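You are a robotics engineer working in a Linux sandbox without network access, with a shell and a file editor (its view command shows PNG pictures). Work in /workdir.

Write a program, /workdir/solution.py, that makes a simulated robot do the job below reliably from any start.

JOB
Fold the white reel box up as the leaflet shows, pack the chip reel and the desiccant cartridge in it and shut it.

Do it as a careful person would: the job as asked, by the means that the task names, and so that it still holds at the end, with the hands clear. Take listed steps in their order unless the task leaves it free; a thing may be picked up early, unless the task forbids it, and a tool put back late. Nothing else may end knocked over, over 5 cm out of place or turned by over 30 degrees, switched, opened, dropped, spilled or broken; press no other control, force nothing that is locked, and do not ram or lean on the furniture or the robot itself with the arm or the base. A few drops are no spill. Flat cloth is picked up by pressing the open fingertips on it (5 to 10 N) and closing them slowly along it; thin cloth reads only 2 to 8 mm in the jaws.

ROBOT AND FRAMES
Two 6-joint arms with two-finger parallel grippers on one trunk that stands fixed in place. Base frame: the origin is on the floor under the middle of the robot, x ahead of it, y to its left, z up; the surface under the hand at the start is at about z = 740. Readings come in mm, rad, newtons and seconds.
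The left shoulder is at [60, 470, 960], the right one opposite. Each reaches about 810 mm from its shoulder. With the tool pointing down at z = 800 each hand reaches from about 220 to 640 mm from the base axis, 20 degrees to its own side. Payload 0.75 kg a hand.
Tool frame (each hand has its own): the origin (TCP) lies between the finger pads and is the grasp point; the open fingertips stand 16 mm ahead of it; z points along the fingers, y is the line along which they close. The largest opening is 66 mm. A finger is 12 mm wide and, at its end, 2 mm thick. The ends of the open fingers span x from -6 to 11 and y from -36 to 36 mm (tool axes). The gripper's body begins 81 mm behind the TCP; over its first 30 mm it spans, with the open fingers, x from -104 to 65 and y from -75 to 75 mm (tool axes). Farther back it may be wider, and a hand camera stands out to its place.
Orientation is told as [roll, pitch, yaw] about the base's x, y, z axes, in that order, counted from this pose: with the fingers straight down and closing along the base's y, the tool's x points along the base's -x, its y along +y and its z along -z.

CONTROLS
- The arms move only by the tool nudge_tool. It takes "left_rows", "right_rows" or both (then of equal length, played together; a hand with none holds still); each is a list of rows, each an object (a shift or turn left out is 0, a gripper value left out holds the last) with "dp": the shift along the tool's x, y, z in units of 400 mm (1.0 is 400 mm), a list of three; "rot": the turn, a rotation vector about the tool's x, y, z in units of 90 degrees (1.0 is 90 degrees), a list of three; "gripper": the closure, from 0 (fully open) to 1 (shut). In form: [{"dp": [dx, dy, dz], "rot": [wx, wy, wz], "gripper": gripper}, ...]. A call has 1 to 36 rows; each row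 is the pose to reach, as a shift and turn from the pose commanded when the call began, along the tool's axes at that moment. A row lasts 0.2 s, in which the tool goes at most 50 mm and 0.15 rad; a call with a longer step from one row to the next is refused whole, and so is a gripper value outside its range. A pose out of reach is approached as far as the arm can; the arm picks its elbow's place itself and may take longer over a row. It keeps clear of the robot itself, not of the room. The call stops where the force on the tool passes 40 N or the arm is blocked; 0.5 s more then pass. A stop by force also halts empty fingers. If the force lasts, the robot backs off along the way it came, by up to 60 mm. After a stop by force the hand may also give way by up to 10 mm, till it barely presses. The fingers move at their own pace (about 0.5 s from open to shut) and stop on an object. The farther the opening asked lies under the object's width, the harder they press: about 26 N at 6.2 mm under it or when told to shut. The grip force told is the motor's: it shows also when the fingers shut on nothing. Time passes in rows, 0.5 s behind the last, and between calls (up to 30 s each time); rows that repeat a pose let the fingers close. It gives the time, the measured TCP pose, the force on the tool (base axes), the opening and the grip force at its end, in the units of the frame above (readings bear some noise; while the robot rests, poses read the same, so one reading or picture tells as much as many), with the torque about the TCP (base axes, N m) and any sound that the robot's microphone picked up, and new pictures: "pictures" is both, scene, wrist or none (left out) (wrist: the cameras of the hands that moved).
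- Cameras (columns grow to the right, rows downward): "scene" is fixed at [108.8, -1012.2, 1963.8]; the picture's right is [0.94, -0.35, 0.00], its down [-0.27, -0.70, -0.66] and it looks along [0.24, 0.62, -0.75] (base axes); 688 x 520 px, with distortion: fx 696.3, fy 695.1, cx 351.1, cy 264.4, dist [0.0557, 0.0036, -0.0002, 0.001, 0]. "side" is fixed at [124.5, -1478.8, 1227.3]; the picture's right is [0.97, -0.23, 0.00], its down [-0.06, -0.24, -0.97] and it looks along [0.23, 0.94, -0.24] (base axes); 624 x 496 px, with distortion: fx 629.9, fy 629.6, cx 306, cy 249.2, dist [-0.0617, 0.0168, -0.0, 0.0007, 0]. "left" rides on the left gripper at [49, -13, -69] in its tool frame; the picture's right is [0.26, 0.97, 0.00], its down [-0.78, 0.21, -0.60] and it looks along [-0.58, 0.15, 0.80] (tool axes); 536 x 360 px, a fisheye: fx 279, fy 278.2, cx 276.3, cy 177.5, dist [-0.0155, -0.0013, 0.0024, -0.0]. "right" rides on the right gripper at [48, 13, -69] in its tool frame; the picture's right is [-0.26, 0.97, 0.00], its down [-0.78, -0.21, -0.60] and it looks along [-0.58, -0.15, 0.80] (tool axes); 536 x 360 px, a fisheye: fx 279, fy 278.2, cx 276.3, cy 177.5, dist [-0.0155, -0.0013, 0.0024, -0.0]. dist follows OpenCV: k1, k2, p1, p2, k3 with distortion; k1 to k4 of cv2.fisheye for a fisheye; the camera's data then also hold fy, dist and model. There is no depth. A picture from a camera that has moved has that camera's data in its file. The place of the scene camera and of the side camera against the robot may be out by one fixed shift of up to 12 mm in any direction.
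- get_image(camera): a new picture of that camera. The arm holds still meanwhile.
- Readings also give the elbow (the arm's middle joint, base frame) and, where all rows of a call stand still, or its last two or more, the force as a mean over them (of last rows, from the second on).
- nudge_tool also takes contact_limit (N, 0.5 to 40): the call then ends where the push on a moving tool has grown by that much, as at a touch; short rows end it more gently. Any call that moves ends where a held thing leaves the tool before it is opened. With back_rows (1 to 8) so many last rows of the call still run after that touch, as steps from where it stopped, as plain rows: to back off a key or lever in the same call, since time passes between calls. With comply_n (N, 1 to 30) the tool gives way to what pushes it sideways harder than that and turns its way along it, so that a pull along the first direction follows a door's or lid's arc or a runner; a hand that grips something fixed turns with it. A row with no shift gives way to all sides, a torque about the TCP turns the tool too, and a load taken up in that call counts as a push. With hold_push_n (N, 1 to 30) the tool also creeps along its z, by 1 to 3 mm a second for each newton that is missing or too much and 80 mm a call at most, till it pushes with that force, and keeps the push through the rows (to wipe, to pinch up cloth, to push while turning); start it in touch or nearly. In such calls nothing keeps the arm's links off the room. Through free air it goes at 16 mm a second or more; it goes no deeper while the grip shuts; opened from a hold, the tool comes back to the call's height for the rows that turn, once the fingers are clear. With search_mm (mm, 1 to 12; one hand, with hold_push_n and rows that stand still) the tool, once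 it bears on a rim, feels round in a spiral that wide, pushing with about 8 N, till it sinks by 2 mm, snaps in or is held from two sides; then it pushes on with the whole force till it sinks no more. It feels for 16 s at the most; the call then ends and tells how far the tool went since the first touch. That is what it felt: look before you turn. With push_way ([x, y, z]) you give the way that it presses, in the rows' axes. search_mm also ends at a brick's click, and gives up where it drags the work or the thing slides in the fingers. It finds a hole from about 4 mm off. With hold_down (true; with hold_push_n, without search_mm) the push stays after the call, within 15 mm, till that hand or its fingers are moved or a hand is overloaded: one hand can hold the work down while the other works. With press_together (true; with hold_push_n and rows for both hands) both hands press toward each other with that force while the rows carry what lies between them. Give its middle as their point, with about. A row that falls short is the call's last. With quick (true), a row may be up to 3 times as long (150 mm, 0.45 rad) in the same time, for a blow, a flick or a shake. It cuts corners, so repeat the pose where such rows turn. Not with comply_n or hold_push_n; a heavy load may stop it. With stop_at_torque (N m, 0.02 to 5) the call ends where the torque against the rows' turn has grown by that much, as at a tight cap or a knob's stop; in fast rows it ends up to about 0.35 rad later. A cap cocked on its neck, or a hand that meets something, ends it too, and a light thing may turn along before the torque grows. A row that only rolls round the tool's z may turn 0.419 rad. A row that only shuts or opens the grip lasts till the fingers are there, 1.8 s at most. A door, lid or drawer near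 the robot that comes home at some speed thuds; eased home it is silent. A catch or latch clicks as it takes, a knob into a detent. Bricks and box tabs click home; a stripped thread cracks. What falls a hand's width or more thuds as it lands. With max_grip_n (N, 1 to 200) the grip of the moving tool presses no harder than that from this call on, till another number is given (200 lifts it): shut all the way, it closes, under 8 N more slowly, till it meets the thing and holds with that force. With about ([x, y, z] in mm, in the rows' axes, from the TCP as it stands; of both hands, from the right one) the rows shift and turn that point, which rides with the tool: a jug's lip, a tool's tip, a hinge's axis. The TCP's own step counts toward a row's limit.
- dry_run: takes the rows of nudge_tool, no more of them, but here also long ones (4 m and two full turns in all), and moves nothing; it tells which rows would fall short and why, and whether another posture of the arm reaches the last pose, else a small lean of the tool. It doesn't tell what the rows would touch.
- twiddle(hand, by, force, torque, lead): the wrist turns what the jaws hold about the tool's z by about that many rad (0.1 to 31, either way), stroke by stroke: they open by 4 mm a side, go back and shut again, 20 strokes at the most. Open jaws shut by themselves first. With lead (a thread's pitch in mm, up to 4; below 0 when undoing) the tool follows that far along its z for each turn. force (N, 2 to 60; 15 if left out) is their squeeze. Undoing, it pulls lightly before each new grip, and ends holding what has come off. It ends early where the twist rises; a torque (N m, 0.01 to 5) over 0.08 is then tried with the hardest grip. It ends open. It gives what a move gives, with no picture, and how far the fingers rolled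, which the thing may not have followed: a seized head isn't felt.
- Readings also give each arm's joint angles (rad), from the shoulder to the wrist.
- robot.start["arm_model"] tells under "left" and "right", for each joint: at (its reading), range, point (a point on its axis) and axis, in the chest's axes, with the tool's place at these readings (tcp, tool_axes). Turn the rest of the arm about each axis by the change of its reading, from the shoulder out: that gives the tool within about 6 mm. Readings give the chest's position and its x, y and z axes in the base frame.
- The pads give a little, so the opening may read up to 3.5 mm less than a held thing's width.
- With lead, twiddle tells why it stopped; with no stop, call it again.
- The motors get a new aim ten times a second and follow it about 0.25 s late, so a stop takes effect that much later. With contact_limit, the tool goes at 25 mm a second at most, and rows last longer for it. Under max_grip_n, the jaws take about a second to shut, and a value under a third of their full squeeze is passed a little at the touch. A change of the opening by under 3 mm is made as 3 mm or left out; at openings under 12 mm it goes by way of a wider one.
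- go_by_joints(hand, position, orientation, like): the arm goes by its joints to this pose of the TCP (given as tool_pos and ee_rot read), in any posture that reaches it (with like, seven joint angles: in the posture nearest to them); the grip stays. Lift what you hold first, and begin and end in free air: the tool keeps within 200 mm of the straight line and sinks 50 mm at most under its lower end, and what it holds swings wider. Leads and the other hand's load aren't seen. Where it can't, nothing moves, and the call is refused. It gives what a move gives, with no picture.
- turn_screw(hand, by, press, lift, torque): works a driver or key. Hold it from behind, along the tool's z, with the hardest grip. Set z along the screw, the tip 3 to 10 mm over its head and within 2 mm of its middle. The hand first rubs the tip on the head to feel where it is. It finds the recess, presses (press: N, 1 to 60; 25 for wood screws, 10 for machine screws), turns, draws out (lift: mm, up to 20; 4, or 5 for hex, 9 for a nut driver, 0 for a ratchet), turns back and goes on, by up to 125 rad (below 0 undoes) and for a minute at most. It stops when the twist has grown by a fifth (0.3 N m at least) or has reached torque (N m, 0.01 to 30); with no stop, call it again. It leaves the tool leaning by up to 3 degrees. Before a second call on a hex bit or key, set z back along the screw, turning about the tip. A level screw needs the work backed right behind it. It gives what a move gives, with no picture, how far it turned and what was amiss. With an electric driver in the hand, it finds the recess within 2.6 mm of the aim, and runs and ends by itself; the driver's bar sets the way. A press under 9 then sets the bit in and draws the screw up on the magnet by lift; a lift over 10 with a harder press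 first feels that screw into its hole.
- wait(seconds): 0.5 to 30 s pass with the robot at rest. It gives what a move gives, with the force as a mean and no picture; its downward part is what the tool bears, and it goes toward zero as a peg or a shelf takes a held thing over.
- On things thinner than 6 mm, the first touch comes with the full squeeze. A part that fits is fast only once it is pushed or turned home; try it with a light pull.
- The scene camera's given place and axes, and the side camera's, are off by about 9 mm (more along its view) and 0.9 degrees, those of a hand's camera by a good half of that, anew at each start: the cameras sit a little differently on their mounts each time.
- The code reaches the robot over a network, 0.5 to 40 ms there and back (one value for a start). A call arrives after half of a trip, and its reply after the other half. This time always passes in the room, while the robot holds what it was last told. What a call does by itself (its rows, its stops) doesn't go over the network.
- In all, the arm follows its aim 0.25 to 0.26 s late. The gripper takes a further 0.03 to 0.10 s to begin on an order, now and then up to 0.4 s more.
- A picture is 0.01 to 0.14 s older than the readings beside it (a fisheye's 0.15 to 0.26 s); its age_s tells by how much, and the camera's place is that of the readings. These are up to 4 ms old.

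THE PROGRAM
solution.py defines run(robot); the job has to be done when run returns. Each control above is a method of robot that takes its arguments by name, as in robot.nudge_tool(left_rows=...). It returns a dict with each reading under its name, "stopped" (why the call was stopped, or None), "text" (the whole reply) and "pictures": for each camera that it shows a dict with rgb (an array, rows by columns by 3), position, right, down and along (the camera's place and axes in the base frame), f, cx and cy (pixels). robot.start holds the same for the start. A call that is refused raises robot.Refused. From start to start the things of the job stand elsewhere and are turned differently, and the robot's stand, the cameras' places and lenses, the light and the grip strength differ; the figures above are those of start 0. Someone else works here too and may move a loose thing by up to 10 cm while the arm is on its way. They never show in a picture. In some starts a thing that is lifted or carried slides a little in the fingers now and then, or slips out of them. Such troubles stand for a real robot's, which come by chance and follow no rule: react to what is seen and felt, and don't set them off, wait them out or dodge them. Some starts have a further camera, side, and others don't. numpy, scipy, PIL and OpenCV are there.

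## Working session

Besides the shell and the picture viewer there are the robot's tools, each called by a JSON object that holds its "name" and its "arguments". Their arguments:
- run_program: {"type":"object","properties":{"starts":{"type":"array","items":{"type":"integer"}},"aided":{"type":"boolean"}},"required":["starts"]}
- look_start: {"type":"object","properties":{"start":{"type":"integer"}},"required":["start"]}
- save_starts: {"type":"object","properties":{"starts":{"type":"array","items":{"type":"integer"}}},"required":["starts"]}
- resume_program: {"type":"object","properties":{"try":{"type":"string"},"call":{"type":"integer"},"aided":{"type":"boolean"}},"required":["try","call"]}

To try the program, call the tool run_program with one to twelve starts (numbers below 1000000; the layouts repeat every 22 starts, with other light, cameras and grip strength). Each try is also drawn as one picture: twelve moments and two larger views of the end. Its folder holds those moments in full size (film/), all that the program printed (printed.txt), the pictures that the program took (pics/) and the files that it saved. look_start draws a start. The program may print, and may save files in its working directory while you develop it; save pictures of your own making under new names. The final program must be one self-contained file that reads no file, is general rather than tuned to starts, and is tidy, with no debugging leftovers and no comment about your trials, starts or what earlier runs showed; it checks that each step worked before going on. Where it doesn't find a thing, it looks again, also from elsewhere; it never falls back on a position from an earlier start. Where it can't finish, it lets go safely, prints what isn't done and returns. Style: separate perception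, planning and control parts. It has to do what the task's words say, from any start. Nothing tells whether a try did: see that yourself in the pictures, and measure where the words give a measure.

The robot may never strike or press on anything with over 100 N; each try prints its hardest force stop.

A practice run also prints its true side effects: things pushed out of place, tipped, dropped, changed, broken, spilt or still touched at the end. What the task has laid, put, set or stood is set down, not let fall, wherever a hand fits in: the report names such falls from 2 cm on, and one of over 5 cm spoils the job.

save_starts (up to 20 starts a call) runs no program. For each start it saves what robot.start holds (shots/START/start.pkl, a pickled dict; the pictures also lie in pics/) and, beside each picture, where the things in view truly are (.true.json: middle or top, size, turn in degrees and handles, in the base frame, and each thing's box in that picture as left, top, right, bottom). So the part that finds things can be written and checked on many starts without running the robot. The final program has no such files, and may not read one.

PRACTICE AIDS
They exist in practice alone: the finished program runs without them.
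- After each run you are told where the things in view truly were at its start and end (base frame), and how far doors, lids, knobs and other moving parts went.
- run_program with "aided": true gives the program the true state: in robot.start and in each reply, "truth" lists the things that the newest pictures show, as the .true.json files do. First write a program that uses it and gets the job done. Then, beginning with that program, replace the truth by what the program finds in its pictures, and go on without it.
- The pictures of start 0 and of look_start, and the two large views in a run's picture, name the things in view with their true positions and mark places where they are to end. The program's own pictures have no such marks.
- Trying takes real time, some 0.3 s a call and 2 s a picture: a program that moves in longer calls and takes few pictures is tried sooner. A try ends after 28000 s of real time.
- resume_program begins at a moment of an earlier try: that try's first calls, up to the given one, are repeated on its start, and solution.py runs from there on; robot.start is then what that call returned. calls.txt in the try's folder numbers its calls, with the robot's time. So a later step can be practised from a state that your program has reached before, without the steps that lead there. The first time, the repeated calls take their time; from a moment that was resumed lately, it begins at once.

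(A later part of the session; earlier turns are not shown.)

```bash
cd /workdir && wc src/*.py dev/whole.py dev/mk && cat dev/mk && cat dev/whole.py && cat src/g_job.py
```

```text
   327   1708  12867 src/a_geom.py
   439   2905  22932 src/b_vision.py
   104    766   5973 src/c_find.py
   214   1298  10557 src/e_plan.py
   336   2670  19949 src/e_plan2.py
   362   2476  20431 src/e_plan3.py
   199    999   9566 src/f_control.py
   512   2173  22888 src/g_job.py
    76    323   4210 dev/whole.py
     7     54    478 dev/mk
  2576  15372 129851 total
#!/bin/bash
# usage: mk TRIAL [RUN MARK] : builds solution.py from src + shim + trial
cd /workdir; : > /tmp/state.py
if [ -n "$2" ]; then python3 -c "
import pickle,base64
m=pickle.load(open('runs/$2/marks.pkl','rb'))['$3']; print('STATE=%r'%base64.b64encode(pickle.dumps(m)).decode(),file=open('/tmp/state.py','w')); print('call',m['n'])"; fi
cat src/[a-y]_*.py dev/shim.py /tmp/state.py $(for f in $1; do echo dev/$f.py; done) > solution.py; python3 -m py_compile solution.py
import time
OUT=[]; WATCH=[]; SYNC=globals().get('SYNC',True)
def log(*a):
    print(*a,*OUT,file=open('log.txt','a')); OUT.clear()
def aided(): return '' in DEV['robot'].T and not DEV.get('fake')
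def place_err(job):
    if not aided(): return ''
    t=true_box(); e=job.box; return 'E(%.0f,%.0f,%.1f)'%(*(e.origin-t.origin)[:2],np.degrees(wrap(e.yaw-t.yaw)))
def angles(job,names):
    r=DEV['robot']; return ' '.join('%s=%.0f~%.0f/%s%s'%(n,job.angle(n),job.estimate.angle_spread(n),r.T[TN[n]]['now'] if TN[n] in r.T else '','' if TN[n] in r.new else '?') for n in names)
def wrapped(cls,name):
    def deco(f):
        old=getattr(cls,name); setattr(cls,name,lambda s,*a,**k:f(old,s,*a,**k))
    return deco
@wrapped(Count,'note')
def _(old,s,r):
    t=r.get('text','') if hasattr(r,'get') else ''
    for m in re.findall(r'click|thud|crack|out of reach|held thing',t): OUT.append('<%s>'%m)
    if hasattr(r,'get') and r.get('stopped') and 'held' not in r['stopped']: OUT.append('<STOP %s>'%r['stopped'][:50])
    return old(s,r)
@wrapped(Estimate,'update')
def _(old,s,shot,*a,**k):
    f=old(s,shot,*a,**k)
    if s is DEV['job'].estimate and shot is not None: OUT.append('%s%d:%s'%(shot.source[0],len(DEV['shots'])-1,'%.2f'%f.share() if f else 'X'))
    return f
@wrapped(Worker,'begin')
def _(old,s,step,*a,**k):
    p,st=old(s,step,*a,**k); OUT.append('{%.2f %s %s %s}'%(p.ease,p.hand[0],''.join('%s%s'%(k[0],v) for k,v in p.way.path.keywords.items() if k in('along','finger','swing','lean','heading')),place_err(s))); return p,st
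def skill(name):
    @wrapped(Worker,name)
    def _(old,s,*a,**k):
        r=DEV['robot']; top=not DEV.get('depth'); DEV['depth']=DEV.get('depth',0)+1
        if OUT: log('  ')
        if top and name!='lay': mark(str(r.n),s)
        head='#%d t%.0f %s %s'%(r.n,s.rig.reading['clock'],name,' '.join(str(x) if not isinstance(x,float) else '%.0f'%x for x in a if isinstance(x,(str,int,float))))
        if name in('carry','drag'): head+=' to %.0f %.0f %.0f'%(*a[-1][:2],np.degrees(a[-1][2]))
        try: return old(s,*a,**k)
        except Exception as e: OUT.append('!!%s'%e); raise
        finally: DEV['depth']-=1; log(head)
for n in 'carry drag roll tilt fold turn_ear curl tuck raise_lid take lay nudge_reel close_lid'.split(): skill(n)
@wrapped(Observer,'inspect')
def _(old,s,*names,**k):
    try: return old(s,*names,**k)
    finally:
        line='   => '+angles(s,names)+' '+place_err(s)+say()
        if aided():
            t=true_box(); r=DEV['robot']
            for n in HINGES:
                d=abs(t.angles[n]-s.angle(n))
                if TN[n] in r.new and d>(4 if n in names else 6):
                    line+=' OFF %s %.0f/%.0f'%(n,s.angle(n),t.angles[n])
                    if SYNC: s.estimate.expect_angle(n,t.angles[n],2)
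            if SYNC and (np.linalg.norm(t.origin-s.box.origin)>15 or abs(wrap(t.yaw-s.box.yaw))>.06): line+=' OFF place'; s.estimate.expect_place(*t.origin[:2],s.box.yaw+wrap(t.yaw-s.box.yaw),4,.02)
        log(line)
@wrapped(Observer,'get_bearings')
def _(old,s):
    v=old(s); T=DEV['robot'].T; log('bearings',place_err(s),say(),'edge',s.planner.edge*vec(1,100))
    for n,k in(('reel','chip reel'),('cartridge','desiccant cartridge'),('leaflet','box leaflet')):
        log('  ',n,s.things[n]*vec(1,1,57.3),*((T[k]['centre'],T[k]['yaw']) if k in T else ()))
    return v
_fs=fit_site
def fit_site(v,sh,site,sp):
    r=_fs(v,sh,site,sp)
    if len(v)<3: OUT.append('fit(%.0f,%.0f,%.0f q%.2f)'%(*(r[0]-site)*vec(1,1,57),r[1].max()))
    return r
@wrapped(Observer,'seen_in_box')
def _(old,s,shape,sp):
    r=old(s,shape,sp); T=DEV['robot'].T; k='chip reel' if shape.tone=='reel' else 'desiccant cartridge'
    log('   => in box',r,*((true_box().local(vec(*T[k]['centre'])).round(),) if aided() else ())); return r
def steps_of(job):
    return list(job.steps().values())
def trial(robot,job):
    job=DEV['job']=job or Job(robot); t=time.process_time()
    try:
        for DEV['step'],step in list(enumerate(steps_of(job)))[DEV.get('step',0):globals().get('LAST',99)]: step()
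    finally: log('END #%d t%.0f cpu%.0f'%(robot.n,job.rig.reading['clock'],time.process_time()-t),angles(job,HINGES)); print('step',DEV['step'])

# ======================================================================================================
# Control: getting about, and looking
# ======================================================================================================

class Mover:
    """Both hands, and moves that keep clear of all that is known to be on the table."""

    def __init__(self, robot):
        self.estimate = Estimate()
        self.rig, self.planner = Rig(robot, self.estimate), Planner(self.estimate)

    @property
    def box(self):
        return self.estimate.box()

    @property
    def things(self):
        return self.planner.things

    def room(self, hand, load=None):
        return self.planner.room(hand, self.box).beside(self.rig.balls(other(hand)), load)

    def go(self, hand, aim, load=None):
        """Take a clear way through the air."""
        room = self.room(hand, load)
        goal, margin = room.kinematics.joints(aim.tcp, aim.R)
        if margin < -.03:
            raise Unreachable(f'the {hand} hand cannot reach')
        self.rig.travel(hand, room.way(self.rig.arms[hand].q, goal, max(aim.gap, self.rig.aim(hand).gap)), aim)

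    def withdraw(self, *hands):
        for hand in hands or HANDS:
            if np.linalg.norm(self.rig.aim(hand).tcp - rest_aim(hand).tcp) > 5:
                self.go(hand, rest_aim(hand))

    def lift_off(self, *hands, height=35.):
        for hand in hands:
            self.rig.let_up(hand)
        self.rig.move_both({hand: [self.rig.aim(hand).free().shifted(height * EZ)] for hand in hands})

    def let_go(self):
        """Bring the hands clear from wherever a step was broken off."""
        low = {hand: self.rig.actual(hand).free().but(gap=min(self.rig.width(hand) + 25, OPEN), hold=2)
               for hand in HANDS if self.rig.actual(hand).point[2] < TABLE + 220}
        while low:
            ways = [(hand, [aim.shifted(length * unit(EZ - back * aim.R[:, 2]), pace=10) for length in (25, 60)])
                    for hand, aim in low.items() for back in (1, 0, 9)]
            hand, way = max(ways, key=lambda way: self.room(way[0]).ease(way[1]))
            self.rig.let_up(hand)
            with suppress(Failure):
                self.rig.move(hand, low.pop(hand), *way)
        self.withdraw()


class Observer(Mover):
    """Keeps the estimate of the box and the sites of the things up to date."""

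    def views(self, shots):
        return [(self.estimate.camera(shot)[0], shot.tones) for shot in shots]

    def shot_from(self, hand, aim):
        self.go(hand, aim)
        return self.rig.shot(hand)

    def survey(self, shift=0.):
        """Pictures of the whole table."""
        shots = []
        for hand in HANDS:
            shots += [self.shot_from(hand, aim.shifted(shift * EX)) for aim in survey_aims(hand)]
            self.withdraw(hand)
        return shots + [self.rig.shot('scene')]

    def find_box(self, nearby):
        """Look for the box, first near its last place if it has one; gives the pictures."""
        for shift in (0, 50, -40):
            shots = self.survey(shift)
            if locate_box(self.estimate, shots, self.views(shots), nearby and shift >= 0):
                return shots
        raise Failure('the box was not found')

    def find_things(self, names, shots):
        for name in names:
            for shift in (50, -40, None):
                site, shown = find_thing(self.views(shots), name, self.planner.blocks(name) + panel_blocks(self.box))
                if shown.sum() > .6:
                    self.things[name] = site
                    break
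                if shift is None:
                    raise Failure(f'the {name} was not found')
                shots = shots + self.survey(shift)

    def get_bearings(self):
        """Find everything, and learn the arms' errors from close looks at the blank."""
        for hand in HANDS:
            self.rig.synchronise(hand, 20)
            self.rig.shot(hand)
        self.withdraw()
        shots = self.find_box(nearby=False)
        self.find_things(('leaflet', 'reel'), shots)
        for hand in HANDS:
            for aim in self.planner.close_looks(self.box, hand):
                self.estimate.update(self.shot_from(hand, aim))
            self.withdraw(hand)
        self.find_things(('leaflet', 'reel', 'cartridge'), shots)
        self.planner.edge = find_table_edge(self.views(shots))
        return self.views(shots)

    def glance(self, hand):
        """Update the estimate from where a hand is; tells whether the box was seen."""
        return self.estimate.update(self.rig.shot(hand)) is not None

    def inspect(self, *names, cases=()):
        """Measure the place of the box and the angles of some panels, after choosing among some shapes; gives the pictures."""
        self.estimate.loosen_place(3, .02)
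        for name, angle in self.box.angles.items():
            self.estimate.loosen_angle(name, 1.5 if abs(angle) > 4 else .5)
        shots, seen = [], False
        for hand, aim in self.planner.viewpoints(self.box, ('base', *names)[-1]):
            shots.append(self.shot_from(hand, aim))
            self.withdraw(hand)
            if cases and not seen:
                self.estimate.decide(shots[-1], cases)
            seen = self.estimate.update(shots[-1], .6, 50) or seen
            if seen and all(self.estimate.angle_spread(name) < 2.5 for name in names):
                break
        return shots if seen else self.find_box(nearby=True)

    def seen_in_box(self, shape, spread):
        """Where (u, v) a thing lies in the open box, if it does."""
        for _ in range(2):
            views = self.views(self.inspect())
            site, shown = fit_site(views, shape, self.box.site, spread)
            if shown.max() > .3:
                return self.box.local(vec(*site[:2], TABLE))[:2]
        return None


# ======================================================================================================
# Control: skills
# ======================================================================================================

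# What to expect of the hinges after some skills: angle and spread
CURLED = {'front': (48, 7), 'top': (26, 8), 'inner': (15, 8)}
TUCKED = {'front': (89.5, 1), 'top': (81, 1), 'inner': (98, 1), 'front ear+': (89.6, .5), 'front ear-': (89.6, .5), 'side+': (89.7, 1), 'side-': (89.7, 1)}
UNTUCKED = {'front': (52, 12), 'top': (50, 12), 'inner': (35, 15)}
AJAR = {'back': (90.3, .7), 'lid': (72, 3), 'back ear+': (90, .5), 'back ear-': (90, .5)}
SHUT = {'back': (87.7, 1), 'lid': (94, 2), 'flap': (86, 1)}
SPRUNG = {'back': (68, 10), 'lid': (50, 12), 'flap': (50, 20)}


class Worker(Observer):
    """Each skill brings the box to where it can be done, does it, and tells the estimate what to expect."""

    def prepare(self, step):
        """Slide the box to where a step can be done, and plan it."""
        plan = self.planner.plan(self.box, step)
        for tried in range(4):
            site = self.planner.site_for(self.box, step) if plan.ease < Planner.FAIR - .07 * tried else None
            if site is None:
                break
            self.slide_box(site)
            plan = self.planner.plan(self.box, step)
        return plan

    def begin(self, step, here=False):
        """Bring both hands to their starts and pin the box; gives the plan and the rest of the working hand's path."""
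        for tried in range(4):
            plan = self.planner.plan(self.box, step) if here else self.prepare(step)
            if plan.ease < -.15:
                raise Unreachable('the hands cannot reach the box')
            planned, helper = self.box, other(plan.hand)
            if plan.helper:
                self.go(helper, plan.helper(planned)[0][0])
            self.go(plan.hand, plan.way.path(planned)[0][0].but(gap=OPEN))
            if (self.glance(plan.hand) or tried) and np.linalg.norm(self.box.origin - planned.origin) < 8:
                break
            self.withdraw(plan.hand, helper)
            self.inspect()
        else:
            raise Failure('the box does not keep still')
        if plan.way.pins:
            _, touch, (press,) = plan.helper(self.box)
            self.rig.move(helper, *touch)
            self.rig.push(helper, press.force, -EZ)
            self.estimate.loosen_place(2, .012)
            self.glance(plan.hand)
        (start,), *stages = plan.way.path(self.box)
        if start.gap < OPEN:
            self.rig.move(plan.hand, start.but(hold=1))
        return plan, stages

    def end(self, plan):
        if plan.way.pins:
            self.lift_off(other(plan.hand))
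        self.withdraw(plan.hand, other(plan.hand))

    def follow(self, hand, stages):
        for stage in stages:
            self.rig.move(hand, *stage)

    def slide_box(self, site):
        """Move the box toward a site, as far as one hold allows."""
        box, walls = self.box, tuple(name for name in WALLS if self.box.angles[name] > 72)
        for share in (1, .7, .45, .25):
            goal = box.site + share * (site - box.site)
            if walls and self.planner.plan(box, carry_step(walls, goal)).ease > .1:
                return self.carry(walls, goal)
            ease, paths = self.planner.drag(box, goal) if not walls or share < .5 else (-1, None)
            if ease > -.1:
                return self.drag(paths, goal)
        raise Unreachable('the box cannot be moved to where it is needed')

    def carry(self, walls, site):
        plan, stages = self.begin(carry_step(walls, site), here=True)
        self.rig.move(plan.hand, *sum(stages, []))
        self.estimate.expect_place(*site, 5, .04)
        self.estimate.loosen_angle(plan.way['name'], 2.5)
        self.end(plan)
        self.inspect()

    def drag(self, paths, site):
        """Slide the blank over the table with both hands."""
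        strokes = {hand: np.linalg.norm(path[-1].point - path[0].point) + 1 for hand, path in paths.items()}
        for hand, path in paths.items():
            self.go(hand, path[0].free().shifted(35 * EZ))
        self.rig.move_both({hand: [path[0].free().shifted(6 * EZ), path[0].but(force=-3 * EZ, hold=1)] for hand, path in paths.items()})
        self.estimate.expect_place(*site, 8, .04)
        self.rig.move_both({hand: [aim.but(pace=8 * strokes[hand] / max(strokes.values())) for aim in path] for hand, path in paths.items()})
        self.rig.move_both({hand: [path[-1].shifted(4 * unit(path[-1].point - paths[other(hand)][-1].point), force=NO_FORCE)]
                            for hand, path in paths.items()})
        self.lift_off(*HANDS)
        self.withdraw()
        self.inspect()

    def meet_edge(self, hand, edge):
        """Slide a fingertip along the table until it bears on an edge; gives how far that is from the plan."""
        way, table = unit(edge.force), self.rig.actual(hand).point[2]
        last, extra = self.rig.actual(hand).point, 0.
        for _ in range(6):
            self.rig.push(hand, edge.force + extra * way - (3 - extra / 2) * EZ, way)
            point = self.rig.actual(hand).point
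            beyond, moved, last = (point - edge.point) @ way, (point - last) @ way, point
            if beyond > 6 or point[2] > table + 2.2:
                raise Failure('the fingertip went over the edge')
            if moved < .8:
                if beyond > -2 or extra > 3:
                    break
                extra += 2
        return way * beyond + EZ * (point - edge.point)[2]

    def roll(self, name):
        plan, (approach, (edge,), *strokes) = self.begin(roll_step(name))
        self.rig.move(plan.hand, *approach)
        shift = self.meet_edge(plan.hand, edge)
        self.estimate.expect_angle(name, 8, 5)
        self.follow(plan.hand, ([aim.shifted(shift) for aim in stroke] for stroke in strokes))
        self.end(plan)

    def tilt(self, name):
        plan, stages = self.begin(tilt_step(name))
        self.estimate.loosen_angle(plan.way['name'], 3.5)
        self.estimate.expect_angle(name, 9, 5)
        self.follow(plan.hand, stages)
        self.end(plan)

    def fold(self, name, final, dwell=0):
        plan, (approach, *strokes, leave) = self.begin(fold_step(name, final))
        hand, crease = plan.hand, Crease.of(self.box, name, plan.way['along'])
        self.estimate.expect_angle(name, max(final - 58, self.box.angles[name]), 10)
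        for ear in (ear for ear in HINGES if PANELS[ear][0] == name and final > 110):
            self.estimate.expect_angle(ear, self.box.angles[ear] - 15, 10)
        self.rig.move(hand, *approach, *strokes[0])
        with suppress(Stopped):
            for stroke in strokes[1:] + 3 * [[strokes[-1][-1].but(hold=1)]]:
                if crease.angle(self.rig.actual(hand).point, 2) < final - 2:
                    self.rig.insist(hand, .75)
                    self.rig.move(hand, *stroke)
            if dwell:
                self.rig.wait(dwell)
        self.rig.let_up(hand)
        self.rig.move(hand, *leave)
        self.end(plan)

    def turn_ear(self, name, final):
        plan, (*strokes, leave) = self.begin(ear_step(name, final))
        self.estimate.expect_angle(name, 84, 10)
        self.estimate.loosen_angle(PANELS[name][0], 3)
        self.follow(plan.hand, strokes)
        self.rig.wait(8)
        self.rig.move(plan.hand, *leave)
        self.end(plan)

    def curl(self):
        plan, stages = self.begin(front_step(curl_path, -2))
        self.estimate.expect(CURLED)
        self.follow(plan.hand, stages)
        self.end(plan)

    def tuck(self):
        """Tells whether both tabs were heard to click home."""
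        plan, (over, pinch, stroke, squeeze, leave) = self.begin(front_step(tuck_path, 3))
        home = self.rig.clicks + 2
        self.rig.move(plan.hand, *over)
        for stage in (pinch, stroke, squeeze, pinch, stroke, squeeze):
            if self.rig.clicks < home:
                self.rig.move(plan.hand, *stage)
            for force in (5, 8, 11):
                if stage is pinch and self.rig.clicks < home and self.rig.width(plan.hand) > 11:
                    self.rig.move(plan.hand, pinch[-1].but(force=force * self.box.way(0, -1), hold=3))
        self.rig.move(plan.hand, self.rig.aim(plan.hand).free().but(gap=30, hold=2), *leave)
        self.estimate.expect(TUCKED)
        self.end(plan)
        return self.rig.clicks >= home

    def raise_lid(self):
        plan, (*stages, leave) = self.begin(raise_step())
        self.estimate.expect({'back': (35, 8), 'lid': (10, 6), 'flap': (self.box.angles['flap'], 5)})
        self.follow(plan.hand, stages)
        self.rig.wait(10)
        self.rig.move(plan.hand, *leave)
        self.end(plan)

    def nudge_reel(self, heading, off, goal):
        plan, stages = self.begin(nudge_step(heading, off, goal))
        self.follow(plan.hand, stages)
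        self.end(plan)

    def take(self, name):
        """Pick a thing up from the table; gives the hand that holds it."""
        for _ in range(6):
            plan = self.planner.take(self.box, name)
            if plan.ease < -.15:
                raise Unreachable(f'the {name} is out of reach')
            hand, expected = plan.hand, self.things[name]
            views = self.views([self.shot_from(hand, plan.way.path(expected)[0][0])])
            site, shown = fit_site(views, SHAPES[name], expected, vec(6, 6, .1))
            if shown[0] < .3:
                self.withdraw(hand)
                self.find_things([name], self.survey())
                continue
            self.things[name] = site
            _, grip, lift = plan.way.path(site)
            self.follow(hand, (grip, lift))
            if self.holds(hand, name):
                del self.things[name]
                if name == 'reel':
                    self.things['holder'] = site
                return hand
            self.let_go()
            self.find_things([name], self.survey())
        raise Failure(f'the {name} could not be picked up')

    def holds(self, hand, name):
        return abs(self.rig.width(hand) - {'reel': REEL_WIDTH, 'cartridge': 2 * CARTRIDGE[1]}[name]) < 6

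    def lay(self, hand, name, path):
        (above,), *stages = path
        self.go(hand, above, name)
        if not self.holds(hand, name):
            raise Failure(f'the {name} slipped out of the fingers')
        self.follow(hand, stages)

    def close_lid(self):
        plan, (block, clear, *_) = self.begin(shut_step())
        front, rear = plan.hand, other(plan.hand)
        _, over, down, off = plan.helper(self.box)
        self.rig.move(front, *block)
        self.rig.move(rear, *over)
        self.rig.move(front, *clear)
        self.estimate.loosen_place(2, .015)
        self.estimate.expect(AJAR)
        self.glance(front)
        *_, push, draw, release, press, leave = plan.way.path(self.box)
        self.rig.move(front, *push)
        self.rig.move(rear, *down)
        self.follow(front, (draw, release))
        self.rig.shot(front)
        self.rig.move(front, *press)
        self.rig.move(rear, *off)
        self.rig.wait(15)
        self.rig.move(front, *leave)
        self.estimate.expect(SHUT)
        self.end(plan)


# ======================================================================================================
# The job
# ======================================================================================================

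class Job(Worker):
    """The steps in the leaflet's order; each is measured, and repeated if it has not worked."""

    def achieve(self, what, done, attempt, panels, tries=5):
        """An attempt may give the shapes among which the box is to be expected afterwards."""
        for tried in range(tries + 1):
            if done():
                return
            if tried == tries:
                raise Failure(f'{what} did not work')
            try:
                cases = attempt()
            except Failure as trouble:
                print(f'{what}: {trouble}')
                self.let_go()
                self.estimate.loosen_place(8, .05)
                cases = None
            self.inspect(*panels, cases=cases)

    def angle(self, name):
        return self.box.angles[name]

    def stand_up(self, name, least, final, dwell):
        """Bend a panel a little so that a fingertip fits under it, then fold it over so far that it springs back upright."""
        finals = [final]

        def attempt():
            if self.angle(name) < 5:
                return self.tilt(name) if max(map(self.angle, WALLS)) > 72 else self.roll(name)
            if self.angle(name) > least - 25:
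                finals.append(min(finals[-1] + least + 2 - self.angle(name), 165))
            self.fold(name, finals[-1], dwell)

        self.achieve(f'folding {name}', lambda: self.angle(name) >= least, attempt, [name], 7)

    def clear_space(self, views):
        """Put the cartridge aside if it lies where the blank needs to turn."""
        site = self.planner.parking(self.box, lambda points: bare_mat(views, points))
        if site is not None:
            hand = self.take('cartridge')
            self.lay(hand, 'cartridge', self.planner.set_down(self.box, hand, site))
            self.things['cartridge'] = site
            self.withdraw()

    def fold_sides(self):
        for name in self.planner.order_of_sides(self.box):
            self.stand_up(name, 83, 148, 18)

    def fold_ears(self):
        for name in (name for name in HINGES if 'ear' in name):
            finals = iter((140, 147, 153, 153, 153))
            self.achieve(f'folding {name}', lambda: self.angle(name) >= 76, lambda: self.turn_ear(name, next(finals)), [name])

    def fold_front(self):
        def attempt():
            if self.angle('front') < 5:
                return self.tilt('front')
            if self.angle('top') + self.angle('inner') < 25:
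                return self.curl()
            for side in WALLS[:2]:
                if self.angle(side) < 88:
                    self.fold(side, 97)
            return None if self.tuck() else (TUCKED, UNTUCKED)

        self.achieve('rolling the front wall in', lambda: self.angle('front') > 84 and self.angle('top') + self.angle('inner') > 165,
                     attempt, ['front', 'top', 'inner'], 8)

    def fold_lid(self):
        for name, least, final, dwell in (('wing+', 85.5, 149, 12), ('wing-', 85.5, 149, 12), ('flap', 52, 124, 0)):
            self.stand_up(name, least, final, dwell)
        self.achieve('raising the lid', lambda: self.angle('back') + self.angle('lid') > 30, self.raise_lid, ['back', 'lid'])

    def pack(self, name):
        step = lay_step(name, self.planner.take(self.box, name).hand)
        self.prepare(step)
        hand = self.take(name)
        self.lay(hand, name, self.planner.plan(self.box, replace(step, hands=(hand,))).way.path(self.box))
        self.withdraw()

    def pack_reel(self):
        """Lay the reel in, and centre it between the places where the wings will come down."""
        self.pack('reel')
        goal = vec(.37 * (max(self.angle('wing-'), 90) - max(self.angle('wing+'), 90)), 4)
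        for _ in range(4):
            place = self.seen_in_box(SHAPES['lying reel'].raised(CARD), vec(10, 10, .01))
            if place is None:
                raise Failure('the reel does not lie in the box')
            if abs(place - goal).max() < 5.5:
                return
            heading = max((45, 135, 225, 315), key=lambda heading: (place - goal) @ polar(1, heading))
            with suppress(Unreachable):
                self.nudge_reel(heading, place @ polar(1, heading), goal @ polar(1, heading))

    def pack_cartridge(self):
        self.pack('cartridge')
        if self.seen_in_box(SHAPES['cartridge'].raised(CARD + REEL_WIDTH), vec(12, 12, .9)) is None:
            raise Failure('the cartridge does not lie in the box')

    def shut(self):
        def attempt():
            self.close_lid()
            return SHUT, SPRUNG

        self.achieve('shutting the lid', lambda: self.angle('back') + self.angle('lid') > 178, attempt, ['lid'])

    def steps(self):
        return {'find the things': lambda: self.clear_space(self.get_bearings()), 'fold the sides up': self.fold_sides,
                'fold the ears in': self.fold_ears, 'roll the front wall in': self.fold_front, 'fold the lid': self.fold_lid,
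                'pack the reel': self.pack_reel, 'pack the cartridge': self.pack_cartridge, 'shut the box': self.shut}


def run(robot):
    job = Job(robot)
    for done, step in enumerate(job.steps().values()):
        try:
            step()
        except (Failure, robot.Refused) as trouble:
            print(f'Stopped, since {trouble}. Not done: {", ".join(list(job.steps())[done:])}.')
            with suppress(Failure, robot.Refused):
                job.let_go()
            return
    print('The box is folded, packed and shut.')
```

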